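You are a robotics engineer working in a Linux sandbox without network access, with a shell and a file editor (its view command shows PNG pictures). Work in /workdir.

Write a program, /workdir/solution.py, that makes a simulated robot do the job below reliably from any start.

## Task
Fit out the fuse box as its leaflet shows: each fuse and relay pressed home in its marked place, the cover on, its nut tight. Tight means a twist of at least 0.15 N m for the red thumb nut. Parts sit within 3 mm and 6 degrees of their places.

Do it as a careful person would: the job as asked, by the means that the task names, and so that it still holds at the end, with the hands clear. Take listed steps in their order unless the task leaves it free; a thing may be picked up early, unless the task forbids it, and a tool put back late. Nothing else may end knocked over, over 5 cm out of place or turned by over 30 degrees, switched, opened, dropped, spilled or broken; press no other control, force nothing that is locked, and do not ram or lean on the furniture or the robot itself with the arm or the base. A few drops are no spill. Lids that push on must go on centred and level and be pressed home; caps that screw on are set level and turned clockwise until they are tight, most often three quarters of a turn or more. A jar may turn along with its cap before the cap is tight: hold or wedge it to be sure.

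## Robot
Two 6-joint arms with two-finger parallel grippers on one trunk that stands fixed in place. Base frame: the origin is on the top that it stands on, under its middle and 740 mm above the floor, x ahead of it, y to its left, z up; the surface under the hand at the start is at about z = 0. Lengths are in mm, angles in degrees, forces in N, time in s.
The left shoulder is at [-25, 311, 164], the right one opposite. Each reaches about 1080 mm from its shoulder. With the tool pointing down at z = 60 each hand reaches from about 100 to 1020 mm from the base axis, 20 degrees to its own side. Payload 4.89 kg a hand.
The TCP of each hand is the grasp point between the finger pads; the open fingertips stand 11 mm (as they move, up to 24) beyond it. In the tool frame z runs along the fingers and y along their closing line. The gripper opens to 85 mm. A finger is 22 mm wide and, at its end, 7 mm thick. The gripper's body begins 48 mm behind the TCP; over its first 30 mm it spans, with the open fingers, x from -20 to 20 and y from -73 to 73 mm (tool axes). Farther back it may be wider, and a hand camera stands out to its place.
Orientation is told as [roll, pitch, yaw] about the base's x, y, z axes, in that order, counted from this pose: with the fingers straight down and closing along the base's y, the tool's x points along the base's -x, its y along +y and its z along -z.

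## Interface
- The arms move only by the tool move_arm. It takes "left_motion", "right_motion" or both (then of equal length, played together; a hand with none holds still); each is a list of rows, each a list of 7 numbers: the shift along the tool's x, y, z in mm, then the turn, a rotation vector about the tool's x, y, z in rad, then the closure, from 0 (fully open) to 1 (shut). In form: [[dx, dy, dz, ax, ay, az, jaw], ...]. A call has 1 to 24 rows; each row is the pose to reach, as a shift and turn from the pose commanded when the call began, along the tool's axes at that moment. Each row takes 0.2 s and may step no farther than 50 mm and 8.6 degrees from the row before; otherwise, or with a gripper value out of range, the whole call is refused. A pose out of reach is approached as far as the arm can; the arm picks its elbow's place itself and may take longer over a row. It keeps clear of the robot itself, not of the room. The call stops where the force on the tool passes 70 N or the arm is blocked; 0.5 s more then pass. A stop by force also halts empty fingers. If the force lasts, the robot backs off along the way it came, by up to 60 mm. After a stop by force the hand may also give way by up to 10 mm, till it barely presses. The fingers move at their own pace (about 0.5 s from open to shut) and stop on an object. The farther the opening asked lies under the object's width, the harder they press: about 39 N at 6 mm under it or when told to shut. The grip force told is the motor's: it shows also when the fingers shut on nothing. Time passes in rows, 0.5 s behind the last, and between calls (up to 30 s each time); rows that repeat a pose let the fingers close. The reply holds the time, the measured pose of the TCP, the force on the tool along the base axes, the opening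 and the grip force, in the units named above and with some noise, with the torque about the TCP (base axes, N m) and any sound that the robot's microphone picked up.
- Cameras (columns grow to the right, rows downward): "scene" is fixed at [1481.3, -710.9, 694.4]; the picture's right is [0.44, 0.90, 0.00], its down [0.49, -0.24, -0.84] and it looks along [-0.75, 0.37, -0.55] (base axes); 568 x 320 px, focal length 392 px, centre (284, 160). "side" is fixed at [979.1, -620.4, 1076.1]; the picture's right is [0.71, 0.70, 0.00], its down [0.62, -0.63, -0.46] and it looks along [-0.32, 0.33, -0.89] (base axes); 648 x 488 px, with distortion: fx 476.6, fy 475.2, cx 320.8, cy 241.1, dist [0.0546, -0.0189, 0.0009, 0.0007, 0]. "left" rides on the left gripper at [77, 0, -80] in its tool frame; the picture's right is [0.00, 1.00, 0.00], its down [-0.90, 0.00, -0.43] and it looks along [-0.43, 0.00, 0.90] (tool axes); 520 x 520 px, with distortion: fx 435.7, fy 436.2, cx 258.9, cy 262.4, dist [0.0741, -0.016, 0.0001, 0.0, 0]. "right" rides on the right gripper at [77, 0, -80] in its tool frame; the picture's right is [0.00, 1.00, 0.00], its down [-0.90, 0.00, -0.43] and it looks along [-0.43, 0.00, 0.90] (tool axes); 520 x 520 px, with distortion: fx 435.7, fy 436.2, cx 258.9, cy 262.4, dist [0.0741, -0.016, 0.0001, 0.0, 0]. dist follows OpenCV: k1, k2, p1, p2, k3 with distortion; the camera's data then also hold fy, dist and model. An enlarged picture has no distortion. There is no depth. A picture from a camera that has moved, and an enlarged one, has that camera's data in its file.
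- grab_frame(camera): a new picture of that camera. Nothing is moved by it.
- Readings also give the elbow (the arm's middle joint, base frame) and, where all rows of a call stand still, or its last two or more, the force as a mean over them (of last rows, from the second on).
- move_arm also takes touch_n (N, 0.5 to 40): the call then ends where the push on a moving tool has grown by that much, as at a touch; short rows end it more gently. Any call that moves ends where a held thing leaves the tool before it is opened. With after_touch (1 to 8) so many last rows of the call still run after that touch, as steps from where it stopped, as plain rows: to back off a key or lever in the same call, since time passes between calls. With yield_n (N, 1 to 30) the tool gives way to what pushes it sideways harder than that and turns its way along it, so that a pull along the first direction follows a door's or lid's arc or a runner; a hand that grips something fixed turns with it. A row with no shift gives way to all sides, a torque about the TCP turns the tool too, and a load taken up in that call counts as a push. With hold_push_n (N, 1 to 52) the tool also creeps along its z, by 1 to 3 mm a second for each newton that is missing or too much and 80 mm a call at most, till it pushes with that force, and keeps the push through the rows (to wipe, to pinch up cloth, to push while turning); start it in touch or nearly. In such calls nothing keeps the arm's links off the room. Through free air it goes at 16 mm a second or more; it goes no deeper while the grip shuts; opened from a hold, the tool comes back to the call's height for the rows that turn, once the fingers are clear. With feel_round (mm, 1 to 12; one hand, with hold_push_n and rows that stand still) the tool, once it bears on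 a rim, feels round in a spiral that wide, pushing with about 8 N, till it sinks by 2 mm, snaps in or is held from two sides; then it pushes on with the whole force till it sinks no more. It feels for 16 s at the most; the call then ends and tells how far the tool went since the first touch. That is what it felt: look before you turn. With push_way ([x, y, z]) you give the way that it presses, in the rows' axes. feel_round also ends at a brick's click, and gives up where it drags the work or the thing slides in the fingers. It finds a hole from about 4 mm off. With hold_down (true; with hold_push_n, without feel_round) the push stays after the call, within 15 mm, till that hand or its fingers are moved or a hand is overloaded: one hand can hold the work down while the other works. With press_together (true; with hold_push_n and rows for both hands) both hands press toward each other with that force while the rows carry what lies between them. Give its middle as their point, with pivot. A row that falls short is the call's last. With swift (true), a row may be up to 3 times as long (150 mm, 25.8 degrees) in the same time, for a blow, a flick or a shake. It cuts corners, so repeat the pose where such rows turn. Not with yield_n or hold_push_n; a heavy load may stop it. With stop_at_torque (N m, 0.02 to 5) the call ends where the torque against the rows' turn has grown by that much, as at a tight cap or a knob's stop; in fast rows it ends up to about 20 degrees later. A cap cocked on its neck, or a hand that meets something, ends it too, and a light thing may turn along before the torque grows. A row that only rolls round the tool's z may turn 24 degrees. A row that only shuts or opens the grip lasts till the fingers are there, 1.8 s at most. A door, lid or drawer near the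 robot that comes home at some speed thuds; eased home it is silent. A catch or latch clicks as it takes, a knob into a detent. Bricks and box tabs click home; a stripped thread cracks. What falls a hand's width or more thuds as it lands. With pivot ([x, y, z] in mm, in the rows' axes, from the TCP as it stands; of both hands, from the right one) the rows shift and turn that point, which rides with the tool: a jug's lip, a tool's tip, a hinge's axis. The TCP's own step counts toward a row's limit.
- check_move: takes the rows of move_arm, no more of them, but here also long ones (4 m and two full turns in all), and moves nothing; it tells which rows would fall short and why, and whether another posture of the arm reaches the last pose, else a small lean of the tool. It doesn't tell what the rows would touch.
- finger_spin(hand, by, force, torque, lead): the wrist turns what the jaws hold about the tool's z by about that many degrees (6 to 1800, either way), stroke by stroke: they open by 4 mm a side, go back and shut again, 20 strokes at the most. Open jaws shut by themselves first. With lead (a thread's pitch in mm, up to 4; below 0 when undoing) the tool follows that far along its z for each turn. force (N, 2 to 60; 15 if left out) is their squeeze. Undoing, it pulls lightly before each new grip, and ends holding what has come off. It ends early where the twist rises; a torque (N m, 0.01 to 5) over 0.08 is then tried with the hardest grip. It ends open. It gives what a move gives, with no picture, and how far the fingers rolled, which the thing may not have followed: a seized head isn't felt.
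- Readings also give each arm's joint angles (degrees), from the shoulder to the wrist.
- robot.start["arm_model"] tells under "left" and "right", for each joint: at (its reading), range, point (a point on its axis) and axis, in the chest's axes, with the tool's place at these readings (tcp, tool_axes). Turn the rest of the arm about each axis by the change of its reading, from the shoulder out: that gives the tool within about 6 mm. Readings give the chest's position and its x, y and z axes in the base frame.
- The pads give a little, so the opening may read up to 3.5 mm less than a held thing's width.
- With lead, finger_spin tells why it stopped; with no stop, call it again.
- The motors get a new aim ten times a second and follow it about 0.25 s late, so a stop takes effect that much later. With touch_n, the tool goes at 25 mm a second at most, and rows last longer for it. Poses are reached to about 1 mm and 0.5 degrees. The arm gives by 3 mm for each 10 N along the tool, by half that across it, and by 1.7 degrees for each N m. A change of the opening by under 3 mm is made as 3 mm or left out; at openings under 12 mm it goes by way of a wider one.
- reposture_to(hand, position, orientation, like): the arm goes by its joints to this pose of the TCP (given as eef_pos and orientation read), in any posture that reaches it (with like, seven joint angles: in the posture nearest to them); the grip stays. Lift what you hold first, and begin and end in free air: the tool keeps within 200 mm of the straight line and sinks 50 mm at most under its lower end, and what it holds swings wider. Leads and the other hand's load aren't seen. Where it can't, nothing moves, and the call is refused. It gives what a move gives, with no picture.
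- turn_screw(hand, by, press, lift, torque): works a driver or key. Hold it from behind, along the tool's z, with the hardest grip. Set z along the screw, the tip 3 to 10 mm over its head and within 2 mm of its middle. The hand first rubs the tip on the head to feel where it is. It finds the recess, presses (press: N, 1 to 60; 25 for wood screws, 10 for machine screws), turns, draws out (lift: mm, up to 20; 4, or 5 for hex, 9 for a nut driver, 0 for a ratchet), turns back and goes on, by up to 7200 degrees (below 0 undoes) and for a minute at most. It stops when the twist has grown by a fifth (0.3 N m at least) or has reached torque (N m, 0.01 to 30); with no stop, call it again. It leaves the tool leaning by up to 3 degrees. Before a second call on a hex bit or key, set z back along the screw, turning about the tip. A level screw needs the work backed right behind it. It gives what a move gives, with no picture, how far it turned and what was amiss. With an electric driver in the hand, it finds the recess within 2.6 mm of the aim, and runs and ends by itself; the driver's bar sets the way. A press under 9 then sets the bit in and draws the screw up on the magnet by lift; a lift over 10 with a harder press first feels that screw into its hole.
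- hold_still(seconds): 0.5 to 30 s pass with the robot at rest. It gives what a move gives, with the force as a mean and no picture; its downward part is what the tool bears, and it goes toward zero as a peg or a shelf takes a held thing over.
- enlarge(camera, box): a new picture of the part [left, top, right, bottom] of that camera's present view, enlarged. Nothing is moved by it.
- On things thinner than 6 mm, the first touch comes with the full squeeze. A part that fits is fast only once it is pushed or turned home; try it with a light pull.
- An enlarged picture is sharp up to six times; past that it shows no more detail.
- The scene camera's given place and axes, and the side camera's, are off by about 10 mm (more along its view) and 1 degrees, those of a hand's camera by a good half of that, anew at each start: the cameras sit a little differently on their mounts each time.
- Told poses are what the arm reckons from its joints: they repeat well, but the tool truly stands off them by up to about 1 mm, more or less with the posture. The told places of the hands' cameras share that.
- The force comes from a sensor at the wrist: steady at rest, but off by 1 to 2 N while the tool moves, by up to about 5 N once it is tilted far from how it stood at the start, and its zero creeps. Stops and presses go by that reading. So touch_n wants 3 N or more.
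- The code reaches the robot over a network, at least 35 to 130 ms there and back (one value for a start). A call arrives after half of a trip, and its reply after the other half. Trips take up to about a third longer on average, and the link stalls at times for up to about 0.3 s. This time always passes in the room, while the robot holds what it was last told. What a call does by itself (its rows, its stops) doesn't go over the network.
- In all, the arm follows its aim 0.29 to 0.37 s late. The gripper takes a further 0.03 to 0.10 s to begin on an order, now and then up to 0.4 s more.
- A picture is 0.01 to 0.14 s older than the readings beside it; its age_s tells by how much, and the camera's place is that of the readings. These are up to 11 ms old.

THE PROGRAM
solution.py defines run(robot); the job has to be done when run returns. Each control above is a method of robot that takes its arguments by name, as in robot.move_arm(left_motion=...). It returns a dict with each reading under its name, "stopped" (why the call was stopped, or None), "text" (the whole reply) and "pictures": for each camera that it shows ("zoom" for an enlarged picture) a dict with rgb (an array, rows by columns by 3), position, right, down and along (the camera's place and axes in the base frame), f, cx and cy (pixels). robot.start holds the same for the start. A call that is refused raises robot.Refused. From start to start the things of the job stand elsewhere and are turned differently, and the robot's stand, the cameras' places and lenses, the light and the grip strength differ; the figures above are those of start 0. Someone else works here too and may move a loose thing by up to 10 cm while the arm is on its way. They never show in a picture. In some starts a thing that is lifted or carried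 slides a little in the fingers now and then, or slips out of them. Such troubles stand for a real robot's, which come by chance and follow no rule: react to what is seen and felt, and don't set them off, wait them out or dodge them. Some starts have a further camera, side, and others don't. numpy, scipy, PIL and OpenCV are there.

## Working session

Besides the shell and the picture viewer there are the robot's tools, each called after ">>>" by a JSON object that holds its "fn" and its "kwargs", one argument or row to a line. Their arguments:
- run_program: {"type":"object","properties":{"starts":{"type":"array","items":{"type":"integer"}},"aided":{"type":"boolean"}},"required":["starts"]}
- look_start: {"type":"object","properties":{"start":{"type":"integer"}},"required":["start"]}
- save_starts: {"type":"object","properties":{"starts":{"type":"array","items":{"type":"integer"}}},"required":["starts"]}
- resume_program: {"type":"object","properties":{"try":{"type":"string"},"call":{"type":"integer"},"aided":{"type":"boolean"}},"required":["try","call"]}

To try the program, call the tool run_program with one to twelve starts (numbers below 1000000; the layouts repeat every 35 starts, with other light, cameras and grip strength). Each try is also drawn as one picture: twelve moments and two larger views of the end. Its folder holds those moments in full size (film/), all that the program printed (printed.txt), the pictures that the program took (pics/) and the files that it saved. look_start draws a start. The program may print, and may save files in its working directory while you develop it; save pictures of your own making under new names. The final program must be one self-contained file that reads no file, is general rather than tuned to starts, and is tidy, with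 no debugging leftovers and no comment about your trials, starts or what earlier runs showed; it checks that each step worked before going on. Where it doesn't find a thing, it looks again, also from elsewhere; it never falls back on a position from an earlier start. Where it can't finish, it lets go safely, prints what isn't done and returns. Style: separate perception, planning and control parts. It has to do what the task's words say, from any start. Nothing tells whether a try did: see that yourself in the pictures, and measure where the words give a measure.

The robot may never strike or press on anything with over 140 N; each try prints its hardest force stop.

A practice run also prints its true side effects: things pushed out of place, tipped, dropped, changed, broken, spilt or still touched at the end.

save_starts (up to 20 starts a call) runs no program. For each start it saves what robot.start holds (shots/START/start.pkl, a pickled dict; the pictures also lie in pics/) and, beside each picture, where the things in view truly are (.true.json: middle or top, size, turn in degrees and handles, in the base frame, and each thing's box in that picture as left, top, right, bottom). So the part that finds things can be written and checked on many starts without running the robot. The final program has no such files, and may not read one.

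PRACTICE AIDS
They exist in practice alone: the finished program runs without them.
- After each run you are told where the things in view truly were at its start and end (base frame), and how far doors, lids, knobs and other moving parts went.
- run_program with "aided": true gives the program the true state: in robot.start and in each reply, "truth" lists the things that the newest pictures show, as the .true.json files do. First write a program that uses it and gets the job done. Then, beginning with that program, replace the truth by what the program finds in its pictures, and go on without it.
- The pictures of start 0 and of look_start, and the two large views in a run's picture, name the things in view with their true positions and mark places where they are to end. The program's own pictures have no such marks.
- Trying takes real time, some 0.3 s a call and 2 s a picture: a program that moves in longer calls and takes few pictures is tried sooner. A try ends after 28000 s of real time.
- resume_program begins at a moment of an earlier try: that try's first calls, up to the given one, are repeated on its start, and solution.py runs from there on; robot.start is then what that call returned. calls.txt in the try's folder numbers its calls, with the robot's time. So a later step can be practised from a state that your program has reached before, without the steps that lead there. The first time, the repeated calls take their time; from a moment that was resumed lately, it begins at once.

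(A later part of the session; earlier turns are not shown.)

```bash
cd /workdir; cat src/a_geometry.py src/b_shapes.py src/c_camera.py
```

```text
"""Fits out a fuse box: six fuses, two relays, the cover and its thumb nut.

The right arm does the work and its hand camera does the looking. Parts that
lie flat are stood up on the wooden stand, taken again from above and pressed
home. Every step starts from a fresh look, so a part that was moved, slid or
dropped is simply dealt with where it is now.

Sections: geometry, shapes, perception, planning, control, the job.
Lengths are in mm, angles in degrees, and poses are 4 x 4 matrices.
"""
import itertools
from collections import namedtuple

import cv2
import numpy as np
from numpy.linalg import inv, norm
from scipy.optimize import least_squares
from scipy.spatial import cKDTree
from scipy.spatial.transform import Rotation

# ======================================================================
# Geometry
# ======================================================================

X, Y, Z = np.eye(3)
DOWNWARD = np.diag([-1.0, 1.0, -1.0])     # the tool's axes at roll = pitch = yaw = 0


def unit(vector):
    return vector / norm(vector, axis=-1, keepdims=True)


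def turn(axis, angle=1.0):
    """Rotation matrix for `angle` degrees about `axis`."""
    return Rotation.from_rotvec(np.radians(angle) * np.asarray(axis, float)).as_matrix()


def pose(place=(0, 0, 0), axes=np.eye(3)):
    """One pose, or a stack of poses from stacks of places and axes."""
    place, axes = np.asarray(place, float), np.asarray(axes, float)
    result = np.zeros(np.broadcast_shapes(place.shape[:-1], axes.shape[:-2]) + (4, 4))
    result[..., :3, :3], result[..., :3, 3], result[..., 3, 3] = axes, place, 1
    return result


def flat_pose(x, y, yaw, z=0.0):
    return pose((x, y, z), turn(Z, yaw))


def tool_pose(place, roll_pitch_yaw):
    return pose(place, Rotation.from_euler("xyz", roll_pitch_yaw, degrees=True).as_matrix() @ DOWNWARD)


def raised(frame, height):
    return pose(height * Z) @ frame


def apply(frames, points):
    """Points (n, 3) carried by one pose or by a stack of poses."""
    return points @ np.swapaxes(frames[..., :3, :3], -1, -2) + frames[..., None, :3, 3]


def yaw_of(frame):
    return np.degrees(np.arctan2(frame[1, 0], frame[0, 0]))


def angle_between(a, b):
    return np.degrees(np.arccos(np.clip(np.sum(a * b, axis=-1), -1, 1)))


def difference(first, second):
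    """Distance and angle between two poses."""
    rotation = Rotation.from_matrix(first[:3, :3].T @ second[:3, :3])
    return norm(first[:3, 3] - second[:3, 3]), np.degrees(rotation.magnitude())


def lattice(*axes):
    """All combinations of the given values, one to a row."""
    return np.stack(np.meshgrid(*axes, indexing="ij"), -1).reshape(-1, len(axes)).astype(float)


def spread(low, high, step):
    """Evenly spaced values from low to high, at most `step` apart."""
    return np.linspace(low, high, int(np.ceil((high - low) / step - 1e-9)) + 1)
# ======================================================================
# Shapes: what is known about the things of the job and about the hand
# ======================================================================

Solid = namedtuple("Solid", "frame half stuff round")


def box(x, y, z, stuff=None):
    """A box given by its three ranges."""
    ranges = np.array([x, y, z], float)
    return Solid(pose(ranges.mean(1)), np.ptp(ranges, axis=1) / 2, stuff, False)


def drum(radius, z, stuff=None, x=0.0):
    """An upright cylinder."""
    return box((x - radius, x + radius), (-radius, radius), z, stuff)._replace(round=True)


def around(middle, size):
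    return middle - size / 2, middle + size / 2


def cells(half, step):
    """Middles of the equal cells, at most `step` long, that fill -half..half."""
    count = max(1, int(np.ceil(2 * half / step)))
    return (np.arange(count) + 0.5) * 2 * half / count - half


def surface_samples(solid, step):
    """Rim samples (point and the two faces' normals) and face samples (point, normal) of a solid."""
    rims, faces = [], []
    if solid.round:
        for angle in cells(np.pi, step / solid.half[0]):
            out = np.array([np.cos(angle), np.sin(angle), 0])
            faces.append((0.99 * solid.half * out, out))
            for end in (Z, -Z):
                rims.append((solid.half * (out + end), out, end))
                faces.append((solid.half * (0.75 * out + end), end))
    else:
        for axis, first, second in ((X, Y, Z), (Y, Z, X), (Z, X, Y)):
            for a, b in itertools.product((first, -first), (second, -second)):
                if solid.half @ axis > 1.5:
                    rims += [(solid.half * (a + b) + s * axis, a, b) for s in cells(solid.half @ axis, step)]
            if min(solid.half @ first, solid.half @ second) > 1.5:
                faces += [(solid.half * normal + s * first + t * second, normal) for normal in (axis, -axis)
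                          for s in cells(solid.half @ first, 1.5 * step) for t in cells(solid.half @ second, 1.5 * step)]
    placed = [np.array(samples) @ solid.frame[:3, :3].T for samples in (rims, faces)]
    for samples in placed:
        samples[:, 0] += solid.frame[:3, 3]
    return placed


class Shape:
    """A rigid thing made of solids, its body first. Solids of a named stuff are looked for in pictures."""

    def __init__(self, solids, step):
        self.solids, self.body = solids, solids[0]
        self.stuffs = list(dict.fromkeys(solid.stuff for solid in solids if solid.stuff))
        rims, faces, rim_stuff, face_stuff = [], [], [], []
        for solid in solids:
            if solid.stuff:
                for samples, store, stuffs in zip(surface_samples(solid, step), (rims, faces), (rim_stuff, face_stuff)):
                    others = Solids([other for other in solids if other is not solid])
                    samples = samples[others.distance(samples[:, 0] + 0.3 * samples[:, 1:].sum(1)) > 0]
                    store.append(samples)
                    stuffs += [self.stuffs.index(solid.stuff)] * len(samples)
        self.rims, self.faces = np.concatenate(rims).astype(np.float32), np.concatenate(faces).astype(np.float32)
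        self.rim_stuff, self.face_stuff = np.array(rim_stuff), np.array(face_stuff)
        self.middle = self.body.frame[:3, 3]

    def at(self, frame):
        return [solid._replace(frame=frame @ solid.frame) for solid in self.solids]

    def middle_at(self, frame):
        return apply(frame, self.middle[None])[..., 0, :]


class Solids:
    """Solids standing in the room, for questions of distance, sight and support."""

    def __init__(self, solids):
        solids = list(solids) or [box((0, 1), (0, 1), (-1e5, 1 - 1e5))]
        self.inverse = inv(np.array([solid.frame for solid in solids]))
        self.half = np.array([solid.half for solid in solids])[:, None]
        self.round = np.array([solid.round for solid in solids])

    def distance(self, points):
        """Signed distance of each point to the nearest solid."""
        local = apply(self.inverse, points.reshape(-1, 3))
        beyond = abs(local) - self.half
        beyond[self.round, :, 0] = norm(local[self.round, :, :2], axis=-1) - self.half[self.round, :, 0]
        beyond[self.round, :, 1] = -np.inf
        outside = np.sqrt(np.square(np.maximum(beyond, 0)).sum(-1))
        return (outside + np.minimum(beyond.max(-1), 0)).min(0).reshape(points.shape[:-1])

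    def first_hit(self, starts, ends, shrink=0.0):
        """Share of the way from start to end at which a solid is first met; 1 where none is."""
        start = apply(self.inverse, np.atleast_2d(starts))
        way = apply(self.inverse, ends) - start
        way[way == 0] = 1e-9
        half = np.maximum(self.half * np.where(self.round[:, None, None], (0.8, 0.8, 1), 1) - shrink, 0.05)
        low, high = (-half - start) / way, (half - start) / way
        entry, leave = np.minimum(low, high).max(-1), np.maximum(low, high).min(-1)
        return np.where((entry < leave) & (leave > 0) & (entry < 1), np.maximum(entry, 0), 1.0).min(0)

    def height(self, places):
        """Height of the highest solid over each place on the table."""
        feet = np.c_[places[:, :2], np.zeros(len(places))]
        return 400 * (1 - self.first_hit(feet + 400 * Z, feet))


def fuse_shape(colour):
    blades = [box(around(0, 1.6), around(y, 8), (-11.5, 0), "neutral") for y in (-8, 8)]
    return Shape([box(around(0, 9.2), around(0, 29), (0, 22), colour)] + blades, 4.0)


def relay_shape(colour):
    blades = [box(around(x, 1.2), around(y, 6.3), (-10.5, 0), "neutral") for x in (-8.5, 8.5) for y in (-8, 8)]
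    return Shape([box(around(0, 27.8), around(0, 27.8), (0, 26), colour)] + blades, 4.0)


def easel_shape():
    """A leaflet: a base plate, a board that leans back from its front edge, and the struts behind."""
    board = box(around(0, 420), (0, 306), (-3, 0), "neutral")
    board = board._replace(frame=pose((0, -96.5, 0), turn(X, 60)) @ board.frame)
    struts = [box(around(0, 300), (-20, 96), (1, 90)), box(around(0, 300), (10, 75), (90, 180))]
    return Shape([box(around(0, 420), around(0, 193), (0, 1), "neutral"), board] + struts, 20.0)


DECK_TOP, SHOULDER_TOP, STUD_TOP, STAND_TOP = 34.0, 15.0, 93.0, 18.0
FUSE_X, FUSE_Y = 27.0 * (np.arange(6) - 2.5), -24.0
RELAY_X, RELAY_Y = (-40.0, 40.0), 22.0
BLADE_LENGTH = 12.0

BLOCK = Shape([box(around(0, 176), around(0, 88), (SHOULDER_TOP, DECK_TOP), "neutral"),
               box(around(0, 200), (-65, 55), (4, SHOULDER_TOP), "neutral"),
               box(around(0, 250), around(0, 150), (0, 4), "neutral"),
               box(around(0, 192), (-64, -46), (SHOULDER_TOP, SHOULDER_TOP + 0.2), "pale"),
               drum(3, (DECK_TOP, STUD_TOP))]
              + [drum(radius, (4, top), x=x) for x in (-114, 114) for radius, top in ((8, 22), (3, 32))], 10.0)
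STAND = Shape([box(around(0, 110), around(0, 244), (0, STAND_TOP), "wood")], 10.0)
COVER = Shape([drum(18, (55, 67), "dark"), box(around(0, 184), around(0, 96), (0, 55), "tinted")], 7.0)
NUT = Shape([drum(13.7, (2, 15), "red"), drum(8, (0, 2))], 3.5)
EASEL = easel_shape()
TABLE = box((-500, 2000), (-1500, 1500), (-100, 0))

Pattern = namedtuple("Pattern", "points length width direction")
BLOCK_SLOTS = Pattern(np.array([(x, FUSE_Y + dy, DECK_TOP) for x in FUSE_X for dy in (-8, 8)]
                               + [(x + dx, RELAY_Y + dy, DECK_TOP) for x in RELAY_X
                                  for dx in (-8.5, 8.5) for dy in (-8, 8)]), 9.2, 2.4, 90.0)
STAND_SLOTS = Pattern(lattice([26.5], [-100, -60, -20, 20, 60, 100], [STAND_TOP]), 27.0, 3.8, 0.0)
STAND_POCKETS = lattice([-28], [-45, 45], [STAND_TOP])

# A part's frame: z from the blades' roots to the head, y along the width of the blades.
# Its seat is that frame when it is home, in the block's frame.
Part = namedtuple("Part", "name kind shape seat")
FUSES = [Part(f"{name} fuse", "fuse", fuse_shape("pale" if name == "white" else name), pose((x, FUSE_Y, DECK_TOP)))
         for name, x in zip(("yellow", "green", "orange", "red", "blue", "white"), FUSE_X)]
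RELAYS = [Part(f"{name} relay", "relay", relay_shape(stuff), pose((x, RELAY_Y, DECK_TOP)))
          for name, stuff, x in zip(("black", "grey"), ("dark", "pale"), RELAY_X)]
LID = Part("cover", "cover", COVER, pose((0, 0, SHOULDER_TOP)))
THUMB_NUT = Part("thumb nut", "nut", NUT, pose((0, 0, STUD_TOP)))
PARTS = FUSES + RELAYS + [LID, THUMB_NUT]        # in the leaflet's order

# The ways in which each kind of part can rest on a flat top: its axes, and the height of its origin.
LYING, ON_EDGE, ON_HEAD = turn(Y, -90), turn(X, 90), turn(X, 180)
RESTS = {"fuse": [(LYING, 4.6), (ON_EDGE, 14.5), (ON_HEAD, 22.0)],
         "relay": [(LYING, 14.0), (ON_EDGE, 14.0), (ON_HEAD, 26.0), (np.eye(3), 11.0)],
         "cover": [(np.eye(3), 0.0)],
         "nut": [(np.eye(3), 0.0), (ON_EDGE, 13.7)]}

FULL_GAP = 85.3
CAMERA_PLACE, CAMERA_AXIS = np.array([77.0, 0, -80]), np.array([-0.43, 0, 0.903])     # in the tool's frame


def fingertip(gap):
    """How far the fingertips stand beyond the TCP."""
    return float(np.interp(gap, [0, 13, 30, 43, 60, 85], [23.2, 23.5, 22.7, 21.3, 18.2, 10.5]))


def finger_solids(gap):
    """The fingers and their links in the tool's frame, as far as the hand camera can see them."""
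    tip, solids = fingertip(gap), []
    for side in (-1, 1):
        for depth, width, near, far in ((7.5, 22, 0, 38), (10, 22, 4, 38), (12.2, 22, 8, 45), (31, 27, 42, 60)):
            solids.append(box(around(0, width), sorted(side * (gap / 2 + np.array([0, depth]))), (tip - far, tip - near)))
    return solids
# ======================================================================
# Perception: pictures, slot patterns and the camera's calibration
# ======================================================================


class Camera:
    """What is learnt about the hand camera during a run."""

    def __init__(self):
        self.error = np.zeros(6)      # its true place on the mount: shift, then turn
        self.white = np.ones(3)       # its reading of a neutral grey

    @staticmethod
    def correction(error):
        return pose(error[:3], turn(error[3:]))


class View:
    """One picture of the hand camera, free of distortion."""

    def __init__(self, picture, tool, gap, camera):
        self.tool, self.gap, self.camera = tool, gap, camera
        self.focal = np.array([picture["f"], picture.get("fy", picture["f"])], float)
        self.centre = np.array([picture["cx"], picture["cy"]], float) - 0.5
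        self.rgb = np.ascontiguousarray(picture["rgb"])
        self.size = np.array(self.rgb.shape[1::-1])
        self.filled = np.ones(self.rgb.shape[:2], bool)
        if picture.get("dist") is not None:
            matrix = np.array([[self.focal[0], 0, self.centre[0]], [0, self.focal[1], self.centre[1]], [0, 0, 1]])
            u, v = cv2.initUndistortRectifyMap(matrix, np.array(picture["dist"], float), None, matrix,
                                               self.rgb.shape[1::-1], cv2.CV_32FC1)
            self.rgb = cv2.remap(self.rgb, u, v, cv2.INTER_LINEAR, borderMode=cv2.BORDER_REPLICATE)
            self.filled = (u >= 0) & (v >= 0) & (u <= self.size[0] - 1) & (v <= self.size[1] - 1)
        axes = Rotation.from_matrix(np.array([picture[key] for key in ("right", "down", "along")], float).T)
        self.told = pose(picture["position"], axes.as_matrix())
        self.cache = {}

    def pose(self, error=None):
        return self.told @ Camera.correction(self.camera.error if error is None else error)

    def project(self, points, error=None):
        frame = self.pose(error)
        local = (points - frame[:3, 3]) @ frame[:3, :3]
        return local[..., :2] / np.maximum(local[..., 2:], 1.0) * self.focal + self.centre

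    def on_level(self, pixels, height):
        """Where the rays through the pixels meet the level plane at that height."""
        frame = self.pose()
        rays = np.c_[(pixels - self.centre) / self.focal, np.ones(len(pixels))] @ frame[:3, :3].T
        return frame[:3, 3] + rays * (height - frame[2, 3]) / np.minimum(rays[:, 2:], -0.05)

    def scale(self, point=None):
        """Pixels per mm at a point, or at the table in the middle of the picture."""
        if point is None:
            point = self.on_level(self.size[None] / 2, 0.0)[0]
        frame = self.pose()
        return self.focal[0] / max((point - frame[:3, 3]) @ frame[:3, 2], 50.0)


def slot_marks(view, pattern):
    """Dark marks shaped like the pattern's slots: pixels, places on its level, directions."""
    grey = cv2.cvtColor(view.rgb, cv2.COLOR_RGB2GRAY).astype(np.float32)
    scale = view.scale()
    grey = cv2.GaussianBlur(grey, (0, 0), max(0.6, 0.25 * scale))
    reach = 2 * int(1.3 * pattern.width * scale + 2) + 1
    ground = cv2.morphologyEx(grey, cv2.MORPH_CLOSE, cv2.getStructuringElement(cv2.MORPH_ELLIPSE, (reach, reach)))
    dark = (ground - grey) / (ground + 4)
    count, labels, stats, _ = cv2.connectedComponentsWithStats((dark > 0.24).astype(np.uint8))
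    marks = []
    for index in range(1, count):
        left, top, width, height, area = stats[index]
        if area < 8 or min(left, top, view.size[0] - left - width, view.size[1] - top - height) < 3:
            continue
        window = np.s_[top:top + height, left:left + width]
        rows, columns = np.nonzero(labels[window] == index)
        weights = dark[window][rows, columns] - 0.2
        pixels = np.c_[columns + left, rows + top].astype(float)
        places = view.on_level(pixels, pattern.points[0, 2])[:, :2]
        variances, axes = np.linalg.eigh(np.cov(places.T, aweights=weights))
        across, along = np.sqrt(12 * np.maximum(variances, 0))
        if 0.5 < along / pattern.length < 1.3 and across < min(2 * pattern.width, 0.65 * along):
            marks.append([*np.average(pixels, 0, weights), *np.average(places, 0, weights),
                          np.degrees(np.arctan2(axes[1, 1], axes[0, 1]))])
    marks = np.array(marks).reshape(-1, 5)
    return marks[:, :2], marks[:, 2:4], marks[:, 4]


def align(model, seen):
    """The flat pose and the scale that best lay the model's points on the seen ones."""
    a, b = model[:, :2] @ (1, 1j), seen @ (1, 1j)
    factor = np.vdot(a - a.mean(), b - b.mean()) / norm(a - a.mean()) ** 2
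    shift = b.mean() - factor * a.mean()
    return flat_pose(shift.real, shift.imag, np.angle(factor, deg=True)), abs(factor)


Match = namedtuple("Match", "view frame points pixels")


def match_pattern(view, pattern, near=None):
    """The best laying of a slot pattern on a picture (close to `near`, if given), or None."""
    pixels, places, directions = slot_marks(view, pattern)
    best = None
    for yaw in np.arange(0, 360, 2.0) if near is None else yaw_of(near) + np.array([0, -2, 2, -4, 4]):
        fitting = np.flatnonzero(abs((directions - yaw - pattern.direction + 90) % 180 - 90) < 18)
        if len(fitting) < 3:
            continue
        origins = (places[fitting, None] - apply(flat_pose(0, 0, yaw), pattern.points)[:, :2]).reshape(-1, 2)
        tree = cKDTree(origins)
        votes = tree.query_ball_point(origins, 5.0, return_length=True)
        if near is not None:
            votes[norm(origins - near[:2, 3], axis=1) > 9] = 0
        if votes.max() >= (3 if best is None else len(best[0]) + 1):
            marks, slots = np.divmod(tree.query_ball_point(origins[votes.argmax()], 5.0), len(pattern.points))
            best = fitting[marks], slots
    if best is None or len(set(best[1])) < 3:
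        return None
    marks, slots = best
    for limit in (3.5, 2.5, 1.5):
        frame, scale = align(pattern.points[slots], places[marks])
        misses, nearest = cKDTree(places).query(apply(frame, pattern.points * scale)[:, :2])
        slots = np.flatnonzero(misses < limit)
        marks = nearest[slots]
        if len(slots) < 3 or abs(scale - 1) > 0.1:
            return None
    return Match(view, frame, pattern.points[slots], pixels[marks])


def matches_near(views, pattern, frame, least):
    matches = [match_pattern(view, pattern, frame) for view in views]
    return [match for match in matches if match and len(match.points) >= least]


def calibrate(camera, matches):
    """Fits the camera's mounting error to a pattern seen from several sides; gives the pattern's pose."""
    def misses(values):
        frame = flat_pose(*values[6:])
        return np.concatenate([values[:3] / 30, values[3:6] / 3] + [
            (match.view.project(apply(frame, match.points), values[:6]) - match.pixels).ravel() / match.view.scale()
            for match in matches])

    first = max(matches, key=lambda match: len(match.points)).frame
    start = np.r_[camera.error, first[:2, 3], yaw_of(first)]
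    values = least_squares(misses, start, loss="soft_l1", f_scale=0.3, x_scale="jac").x
    camera.error = values[:6]
    return flat_pose(*values[6:])
```

```bash
cd /workdir; cat src/d_fitting.py src/e_finding.py src/f_bench.py
```

```text
# ======================================================================
# Perception: fitting shapes to pictures
# ======================================================================

# Shares of red, green and blue in the things' colours under white light.
HUES = {"yellow": (0.50, 0.42, 0.08), "orange": (0.58, 0.32, 0.10), "red": (0.66, 0.18, 0.16),
        "green": (0.19, 0.55, 0.26), "blue": (0.16, 0.29, 0.55), "grey": (0.335, 0.335, 0.33),
        "wood": (0.42, 0.34, 0.24), "floor": (0.51, 0.30, 0.19)}


def ramp(values, zero, one):
    return np.clip((values - zero) / (one - zero), 0, 1)


def cached(function):
    """Keeps what is worked out from a picture with that picture."""
    def lookup(view, *arguments):
        key = (function.__name__,) + arguments
        if key not in view.cache:
            view.cache[key] = function(view, *arguments)
        return view.cache[key]
    return lookup


@cached
def balanced(view):
    """The picture in units of the block's grey."""
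    return cv2.GaussianBlur((view.rgb / view.camera.white).astype(np.float32), (0, 0), 0.7) + 0.04


@cached
def hue_shares(view):
    colours = balanced(view)
    hues = colours / colours.sum(-1, keepdims=True)
    fits = np.array([np.exp(-np.square(hues - np.float32(hue)).sum(-1) / (2 * 0.045 ** 2)) for hue in HUES.values()])
    return dict(zip(HUES, fits / (fits.sum(0) + 1e-6)))


@cached
def likeness(view, stuff):
    """How much each pixel looks like that stuff, from 0 to 1."""
    colours, shares = balanced(view), hue_shares(view)
    light = colours.mean(-1)
    warmth = (colours[..., 0] - colours[..., 2]) / (3 * light)
    plain = shares["grey"] + shares["wood"]
    if stuff == "tinted":
        return plain * ramp(warmth, 0.15, 0.09)
    if stuff == "wood":
        redness = (colours[..., 0] - colours[..., 1]) / np.maximum(colours[..., 1] - colours[..., 2], 0.01)
        return (plain + shares["floor"]) * ramp(warmth, 0.06, 0.1) * ramp(redness, 1.3, 1.0) * ramp(light, 0.4, 0.6)
    if stuff in shares:
        return shares[stuff] * ramp(light, 0.2, 0.45)
    if stuff == "dark":
        return plain * ramp(warmth, 0.19, 0.11) * ramp(light, 0.95, 0.7)
    return plain * ramp(warmth, 0.12, 0.05) * (ramp(light, 0.75, 1.1) if stuff == "pale" else 1)


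@cached
def unhidden(view):
    """1 where the picture shows the room, 0 where it shows the fingers or nothing."""
    mask = view.filled.astype(np.uint8)
    for solid in finger_solids(view.gap):
        corners = apply(view.tool @ solid.frame, lattice(*[(-half - 1, half + 1) for half in solid.half]))
        cv2.fillConvexPoly(mask, cv2.convexHull(np.int32(np.clip(view.project(corners), -9999, 9999))), 0)
    return mask.astype(np.float32)


@cached
def layers(view, stuffs, blur, past_fingers):
    """Two images to probe: tones that step at edges; the stuffs' likeness, the visible area and the roughness."""
    red, green, blue = np.log(balanced(view)).transpose(2, 0, 1)
    gain = 5.0 if "tinted" in stuffs else 1.5
    tones = np.dstack([(red + green + blue) / 3, gain * (red - blue), gain * (green - (red + blue) / 2)])
    tones = cv2.GaussianBlur(np.float32(tones), (0, 0), blur)
    slope = 2 * blur * np.hypot(*norm(np.gradient(tones, axis=(0, 1)), axis=-1))
    marks = np.dstack([likeness(view, stuffs[0]), likeness(view, stuffs[-1]),
                       view.filled if past_fingers else unhidden(view), slope / (slope + 0.15)])
    return tones, cv2.GaussianBlur(np.float32(marks), (0, 0), blur)


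def probe(image, pixels):
    return cv2.remap(image, np.float32(pixels), None, cv2.INTER_LINEAR, borderValue=0)


Sighting = namedtuple("Sighting", "frame rating")


class Fit:
    """Rates poses of a shape by how well its faces and edges agree with some pictures."""

    def __init__(self, shape, views, others=(), held=False):
        self.shape, self.views, self.others = shape, views, list(others)
        self.held = held              # the shape is in front of the fingers
        self.in_sight = [(1, 1)] * len(views)

    def note_hidden(self, frame):
        """Leaves out the samples that other solids hide while the shape is near this pose."""
        own = [solid for solid in self.shape.at(frame) if solid.stuff not in ("tinted", None)]
        solids = Solids(self.others + own)
        self.in_sight = [[solids.first_hit(view.pose()[:3, 3], apply(frame, samples[:, 0]), 0.7) >= 1
                          for samples in (self.shape.rims, self.shape.faces)] for view in self.views]

    def rate(self, frames, reach):
        """A rating up to about 2.5 for each pose; edges are felt over `reach` mm."""
        if len(frames) > 1000:
            return np.concatenate([self.rate(frames[at:at + 1000], reach) for at in range(0, len(frames), 1000)])
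        sums = sum(self.tally(frames, reach, view, *sight) for view, sight in zip(self.views, self.in_sight))
        body, second, rough, outside, edges = sums[0::2] / (sums[1::2] + 3)
        return np.sqrt(body) * (0.3 + 2.0 * edges) + 0.4 * second - 0.7 * outside - 0.6 * rough

    def tally(self, frames, reach, view, rim_sight, face_sight):
        shape, eye = self.shape, view.pose()
        local = np.float32(inv(eye) @ frames)
        eyes = np.float32(apply(inv(frames), eye[None, :3, 3])[:, 0])
        span = max(1.0, reach * view.scale(shape.middle_at(frames[0])))
        tones, marks = layers(view, tuple(shape.stuffs), 2 ** round(np.log2(0.5 * span)), self.held)

        def pixels(points):
            spots = apply(local, points)
            return spots[..., :2] / np.maximum(spots[..., 2:], 1) * np.float32(view.focal) + np.float32(view.centre)

        def facing(points, normals):
            return np.float32(eyes @ normals.T > np.sum(points * normals, -1))

        points, normals = shape.faces.transpose(1, 0, 2)
        seen = probe(marks, pixels(points))
        upward = np.maximum(frames[:, 2, :3] @ normals.T, 0)
        weights = facing(points, normals) * face_sight * seen[..., 2] * (0.25 + 0.75 * upward)
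        terms = [(seen[..., index], weights * (shape.face_stuff == index)) for index in (0, 1)]
        terms.append((seen[..., 3], terms[0][1]))

        points, first, second = shape.rims.transpose(1, 0, 2)
        middles = pixels(points)
        along = pixels(points + np.cross(first, second)) - middles
        across = along[..., ::-1] * np.float32((-span, span)) / (norm(along, axis=-1, keepdims=True) + 1e-6)
        first_seen, second_seen = facing(points, first), facing(points, second)
        outline = first_seen - second_seen
        across *= np.where(outline == 0, np.float32(1), outline)[..., None]
        beyond = probe(marks, middles + across)
        step = norm(probe(tones, middles + across) - probe(tones, middles - across), axis=-1)
        weights = rim_sight * (beyond[..., 2] > 0.9)
        terms.append((np.where(shape.rim_stuff == 0, beyond[..., 0], beyond[..., 1]), weights * abs(outline)))
        terms.append((step / (step + 0.3), weights * (abs(outline) + 0.5 * first_seen * second_seen)))
        return np.array([total for values, weights in terms for total in ((values * weights).sum(1), weights.sum(1))])

    def refine(self, frame, freedoms, reach, finest=0.5, caution=0.0):
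        """The best pose near `frame`. Each freedom is a shift and a turn, of a likely size; caution makes them cost."""
        random = np.random.default_rng(0)
        count = len(freedoms)
        pivot = self.shape.middle_at(frame)

        def moved(amounts):
            steps = amounts @ freedoms
            return pose(pivot + steps[..., :3], turn(steps[..., 3:])) @ pose(-pivot) @ frame

        mean, scatter = np.zeros(count), np.eye(count)
        for number, width in enumerate(np.geomspace(reach, finest, 5 + count)):
            if number % 3 == 0:
                self.note_hidden(moved(mean))
            trials = random.multivariate_normal(mean, scatter, 30 * count + 10)
            ratings = self.rate(moved(trials), width) - caution * np.square(trials).sum(1)
            best = trials[np.argsort(-ratings)[:3 * count + 3]]
            mean = best.mean(0)
            scatter = 0.3 * scatter + 0.7 * np.cov(best.T).reshape(count, count) + np.eye(count) * (0.1 * width / reach) ** 2
        return Sighting(moved(mean), float(self.rate(moved(mean)[None], finest)[0]))


class AssemblyFit(Fit):
    """Rates poses of the block together with the parts that are home in it."""

    def __init__(self, parts, views, others=()):
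        super().__init__(BLOCK, views, others)
        self.members = [(Fit(BLOCK, views), pose())] + [(Fit(part.shape, views), part.seat) for part in parts]

    def note_hidden(self, frame):
        for fit, seat in self.members:
            fit.others = self.others + [solid for other, place in self.members if other is not fit
                                        for solid in other.shape.at(frame @ place) if solid.stuff != "tinted"]
            fit.note_hidden(frame @ seat)

    def ratings(self, frames, reach):
        return np.array([fit.rate(frames @ seat, reach) for fit, seat in self.members])

    def rate(self, frames, reach):
        return self.ratings(frames, reach).mean(0)


def sliding(shift, angle):
    """The freedoms of a thing on a level top."""
    return np.diag([shift, shift, 0, 0, 0, angle])[[0, 1, 5]]


def floating(shift, angle):
    return np.diag([shift] * 3 + [angle] * 3)
# ======================================================================
# Perception: finding the things
# ======================================================================


def learn_white(camera, matches):
    """Takes the bare deck beside the block's slots as the camera's neutral grey."""
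    spots = lattice([-20, -12, 12, 20], [-4, 10, 20, 30], [DECK_TOP])
    readings = [probe(match.view.rgb, match.view.project(apply(match.frame, spots))[None])[0] for match in matches]
    readings = np.concatenate(readings).astype(float)
    camera.white = np.median(readings[readings.min(1) > 0], axis=0)


def locate_pattern(matches):
    """The flat pose of a slot pattern that was matched in one or more pictures."""
    model = np.concatenate([match.points for match in matches])
    seen = np.concatenate([match.view.on_level(match.pixels, match.points[0, 2]) for match in matches])[:, :2]
    yaw = yaw_of(align(model, seen)[0])
    return flat_pose(*(seen - apply(flat_pose(0, 0, yaw), model)[:, :2]).mean(0), yaw)


def find_block(views, camera):
    """Finds the block by its slots, and with them the camera's mounting error and its grey."""
    matches = [match for match in (match_pattern(view, BLOCK_SLOTS) for view in views)
               if match and len(match.points) >= 14]
    if len(matches) < 2:
        return None
    frame = calibrate(camera, matches)
    matches = matches_near(views, BLOCK_SLOTS, frame, 8)
    if len(matches) < 3:
        return None
    learn_white(camera, matches)
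    return calibrate(camera, matches)


def look_up(view, image, points):
    """An image's values at any number of points, and whether the fingers leave those in sight."""
    pixels = view.project(points)[None]
    pieces = [pixels[:, at:at + 30000] for at in range(0, len(points), 30000)]
    values, sight = (np.hstack([probe(layer, piece) for piece in pieces])[0] for layer in (image, unhidden(view)))
    return values, sight > 0.9


def find_stand(views):
    """Finds the stand by its row of slots; its two pockets tell which way round and how far along."""
    def pocket_darkness(frame):
        depths = []
        for pocket in STAND_POCKETS:
            spots = apply(frame, pocket + np.array([[0, 0, 0], [22, 0, 0], [-20, 0, 0], [0, 24, 0], [0, -24, 0]]))
            looks = [look_up(view, balanced(view)[..., 0], spots) for view in views]
            seen = [1 - values[0] / np.median(values[1:]) for values, sight in looks if sight.all()]
            depths.append(np.clip(np.median(seen), 0, 0.35) if seen else 0)
        return sum(depths)

    matches = [match for match in (match_pattern(view, STAND_SLOTS) for view in views) if match]
    if not matches:
        return None
    row = max(matches, key=lambda match: len(match.points)).frame
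    flipped = row @ flat_pose(2 * STAND_SLOTS.points[0, 0], 0, 180)
    frame = max((way @ flat_pose(0, shift, 0) for way in (row, flipped) for shift in (0, -40, 40)), key=pocket_darkness)
    matches = matches_near(views, STAND_SLOTS, frame, 3)
    return locate_pattern(matches) if matches and pocket_darkness(frame) > 0.2 else None


def intrusion(shape, frame, solids):
    """How deep the shape's body would reach into other solids or the table."""
    points = apply(frame, shape.faces[shape.face_stuff == 0, 0])
    return -min(solids.distance(points).min(), points[:, 2].min())


class TableMap:
    """A plan of the table: where bare wood was seen, and where only other things were."""
    STEP = 4.0

    def __init__(self, views, region):
        self.views, self.corner = views, np.array(region[0], float)
        xs, ys = (np.arange(low, high, self.STEP) for low, high in zip(*region))
        self.places, self.size = lattice(xs, ys, [0]), (len(xs), len(ys))
        looks = [look_up(view, likeness(view, "wood"), self.places) for view in views]
        self.wood, self.sight = np.array([values > 0.5 for values, _ in looks]), np.array([sight for _, sight in looks])
        self.bare = self.opened((self.wood & self.sight).sum(0) > 0.45 * self.sight.sum(0), 2)

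    def opened(self, mask, width):
        return cv2.morphologyEx(np.uint8(mask).reshape(self.size), cv2.MORPH_OPEN, np.ones((width, width))).ravel() > 0

    def patches(self, mask, least_area):
        count, labels = cv2.connectedComponents(np.uint8(mask).reshape(self.size))
        patches = [np.float32(self.places[labels.ravel() == index, :2]) for index in range(1, count)]
        return [patch for patch in patches if len(patch) * self.STEP ** 2 > least_area]

    def outline(self):
        return cv2.convexHull(np.concatenate(self.patches(self.opened(self.bare, 7), 6000)))

    def easels(self, known, reader):
        """The leaflets: rectangles that show no wood, with wood along their visible edges. They face their reader."""
        free = self.bare | (Solids(known).distance(self.places) < 0)
        paper = [np.prod(look_up(view, likeness(view, "neutral"), self.places), axis=0) > 0.5 for view in self.views]
        covered = np.any(paper, axis=0) & ~free & (depth_within(self.outline(), self.places) > 0)
        half = EASEL.body.half[:2]
        inner = lattice(cells(half[0], 30), cells(half[1], 30), [0])
        rim, _, _ = np.array([sample for sample in surface_samples(EASEL.body, 20)[0] if sample[0, 2] > 0.5]).transpose(1, 0, 2)
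        outward = np.c_[np.trunc(rim[:, :2] / (half - 1)), np.zeros(len(rim))]

        def rate(trials, reach):
            frames = np.float32(pose(trials * (1, 1, 0), turn(trials[:, 2:] * Z)))

            def values(mask, points):
                cell = (apply(frames, np.float32(points))[..., :2] - np.float32(self.corner)) / self.STEP
                return probe(np.float32(mask).reshape(self.size), cell[..., ::-1])
            return (np.sum(values(covered, rim - reach * outward) * values(self.bare, rim + reach * outward), axis=1)
                    - values(free, inner).sum(1))

        found, (low, high) = [], (self.places.min(0), self.places.max(0))
        coarse = lattice(np.arange(low[0], high[0], 20), np.arange(low[1], high[1] + 150, 20), np.arange(0, 180, 10))
        while len(found) < 3:
            ratings = np.concatenate([rate(part, 16) for part in np.array_split(coarse, 20)])
            options = []
            for trial in coarse[np.argsort(-ratings)[:6]]:
                for reach in (10, 6, 4):
                    trials = trial + lattice(*[np.arange(-3, 4)] * 3) * reach * (0.6, 0.6, 0.15)
                    rated = rate(trials, reach)
                    trial = trials[rated > rated.max() - 0.3].mean(0)
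                options.append((rated.max(), *trial))
            rating, *trial = max(options)
            if rating < 7:
                break
            ways = [flat_pose(*trial) @ flat_pose(0, 0, way) for way in (0, 180)]
            found.append(max(ways, key=lambda way: (way[:3, 3] - reader) @ way[:3, 1]))
            footprint = Solids(EASEL.at(found[-1])[:1]).distance(self.places) < 1
            free, covered = free | footprint, covered & ~footprint
        return found

    def clutter(self, known):
        """A box round each large thing on the table that is not among the known solids."""
        solids, strange = Solids(known), np.zeros(len(self.places), bool)
        open_table = (depth_within(self.outline(), self.places) > 10) & ~self.bare
        for view, sight in zip(self.views, self.sight):
            sight = sight & open_table & (look_up(view, view.rgb[..., 1], self.places)[0] < 245)
            strange[sight] |= solids.first_hit(view.pose()[:3, 3], self.places[sight], -6.0) >= 1
        boxes = [cv2.minAreaRect(patch) for patch in self.patches(self.opened(strange, 5), 2500)]
        return [Solid(flat_pose(*middle, yaw, 30), np.array([*size, 60]) / 2, None, False) for middle, size, yaw in boxes]


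def depth_within(outline, places):
    """How far inside a convex outline each place is."""
    corners = outline[:, 0]
    inward = unit(np.roll(corners, -1, axis=0) - corners)[:, ::-1] * (-1, 1)
    return np.min(places[:, :2] @ inward.T - np.sum(corners * inward, axis=1), axis=1)


def likely_spots(part, views, supports, region, count):
    """Places in a region where the pictures show a patch of the part's colour."""
    xs, ys = (np.arange(low, high, 4.0) for low, high in zip(*region))
    places = lattice(xs, ys, [0])
    levels = supports.height(places)
    places[:, 2] = levels + {"fuse": 9, "relay": 26, "nut": 14, "cover": 65}[part.kind]
    values, sight = np.array([look_up(view, likeness(view, part.shape.body.stuff), places) for view in views]).swapaxes(0, 1)
    shown = np.float32((values * sight).sum(0) / (sight.sum(0) + 0.3)).reshape(len(xs), len(ys))
    patches = cv2.blur(shown, (5, 5)) - 0.8 * cv2.blur(shown, (15, 15))
    peaks = np.flatnonzero((patches == cv2.dilate(patches, np.ones((7, 7)))).ravel() & (patches.ravel() > 0.1) & (levels < 85))
    return places[peaks[np.argsort(-patches.ravel()[peaks])[:count]]]


def resting_poses(part, place, levels):
    """Poses in which the part could rest with its body over `place`, in one group for each way of resting."""
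    for level in levels:
        sunk = [(np.eye(3), 0.0)] if part.kind in ("fuse", "relay") and level in (STAND_TOP, DECK_TOP) else []
        for axes, height in RESTS[part.kind] + sunk:
            rest = pose((*-(axes @ part.shape.middle)[:2], level + height), axes)
            upright = abs(axes[2, 2]) > 0.9
            yaws = [0] if upright and part.kind == "nut" else np.arange(0, 180 if upright else 360, 15)
            trials = lattice(place[0] + np.array([-6, -2, 2, 6]), place[1] + np.array([-6, -2, 2, 6]), [0], yaws)
            yield pose(trials[:, :3], turn(trials[:, 3:] * Z)) @ rest


def best_views(views, point, count, blockers):
    """The views that show a point largest."""
    def size(view):
        pixel = view.project(point[None])
        clear = blockers.first_hit(view.pose()[:3, 3], point[None] + 8 * Z, 1.0)[0] >= 1
        inside = np.all(abs(pixel - view.size / 2) < view.size / 2 - 12 * view.scale(point))
        return view.scale(point) * clear * inside * probe(unhidden(view), pixel[None])[0, 0]
    sizes = np.array([size(view) for view in views])
    return [views[index] for index in np.argsort(-sizes)[:count] if sizes[index] > 0]


def fit_part(part, views, place, others):
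    """The part's best pose near a place, whichever way it rests there."""
    solids = Solids(others)
    views = best_views(views, place, 4, solids)
    if not views:
        return None
    ring = place + lattice([-9, 0, 9], [-9, 0, 9], [0])
    levels = {level for level in np.round(solids.height(ring)) if level < 85}
    fit = Fit(part.shape, views[:3], others)
    rough = []
    for frames in resting_poses(part, place, levels):
        ratings = fit.rate(frames, 3.0)
        if intrusion(part.shape, frames[ratings.argmax()], solids) < 6:
            rough.append(Sighting(frames[ratings.argmax()], ratings.max()))
    rough.sort(key=lambda sighting: -sighting.rating)
    fit = Fit(part.shape, views, others)
    fine = [fit.refine(frame, sliding(2.5, 7), 2.5, 0.8) for frame, rating in rough[:3]
            if rating > max(0.3, rough[0].rating - 0.3)]
    if not fine:
        return None
    level = max(fine, key=lambda sighting: sighting.rating)
    if len(views) < 2 or part.kind == "cover":
        return level
    tilted = fit.refine(level.frame, floating(2.0, 7), 2.0, 0.8)
    best = tilted if tilted.rating > level.rating + 0.08 else level
    return best if intrusion(part.shape, best.frame, solids) < 3 else None


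def find_parts(parts, views, bench, region):
    """Sightings of the parts in a region, by name. A thing counts as the part that it looks most like."""
    others = bench.solids()[1:]
    supports, candidates = Solids(others), []
    for part in parts:
        for place in likely_spots(part, views, supports, region, 5):
            sighting = fit_part(part, views, place, others) if depth_within(bench.outline, place[None])[0] > -12 else None
            if sighting and sighting.rating > least_rating(part):
                candidates.append((part, sighting))
    found, taken = {}, []
    for part, sighting in sorted(candidates, key=lambda candidate: -candidate[1].rating):
        if part.name not in found and intrusion(part.shape, sighting.frame, Solids(taken)) < 3:
            found[part.name] = sighting
            taken += part.shape.at(sighting.frame)
    return found


def least_rating(part):
    return 0.5 if part.shape.body.stuff == "dark" else 0.75


def refit_part(part, frame, view, others):
    """The pose of a resting part in a close picture, starting from where it was thought to be."""
    fit = Fit(part.shape, [view], others)
    upright = abs(frame[2, 2]) > 0.9
    angle = {"nut": 0 if upright else 6, "cover": 1.5}.get(part.kind, 5)
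    return fit.refine(frame, sliding(2.0, angle), 2.5, 0.6)


def fit_in_hand(part, frame, view):
    """The pose of a gripped part. It can only have slid or swivelled between the pads."""
    fit = Fit(part.shape, [view], [solid._replace(frame=view.tool @ solid.frame) for solid in finger_solids(view.gap)], held=True)
    x, y, z = view.tool[:3, :3].T
    freedoms = [[*x, 0, 0, 0], [*z, 0, 0, 0], [0, 0, 0, *(2 * y)]] + [[0, 0, 0, *frame[:3, 2]]] * (part.kind == "cover")
    freedoms = np.array(freedoms)
    near = fit.refine(frame, freedoms, 1.5, 0.4, caution=0.01)
    steps = lattice(np.arange(-9, 10, 1.5), np.arange(-6, 13, 1.5), np.arange(-16, 17, 2)) @ freedoms[:3]
    pivot = part.shape.middle_at(frame)
    frames = pose(pivot + steps[:, :3], turn(steps[:, 3:])) @ pose(-pivot) @ frame
    far = fit.refine(frames[fit.rate(frames, 1.5).argmax()], freedoms, 1.5, 0.4, caution=0.003)
    return far if far.rating > near.rating + 9 else near
# ======================================================================
# Perception: what is known about the bench
# ======================================================================


class Bench:
    """Where everything is believed to be."""

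    def __init__(self):
        self.fixtures = {}            # the poses of the "block" and the "stand"
        self.scenery = []             # solids of things that have no part in the job
        self.outline = None           # of the table's top
        self.places = {}              # poses of the parts that lie about, by name
        self.seated = []              # parts that are home

    def loose_solids(self, without=None):
        return [solid for part in PARTS if part is not without and part.name in self.places
                for solid in part.shape.at(self.places[part.name])]

    def block_solids(self, without=None):
        block = self.fixtures["block"]
        return BLOCK.at(block) + [solid for part in self.seated if part is not without
                                  for solid in part.shape.at(block @ part.seat) if solid.stuff != "neutral"]

    def solids(self, without=None):
        """Everything that is in the way, but for one part."""
        stand = STAND.at(self.fixtures["stand"]) if "stand" in self.fixtures else []
        block = self.block_solids(without) if "block" in self.fixtures else []
        return [TABLE] + self.scenery + stand + block + self.loose_solids(without)
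```

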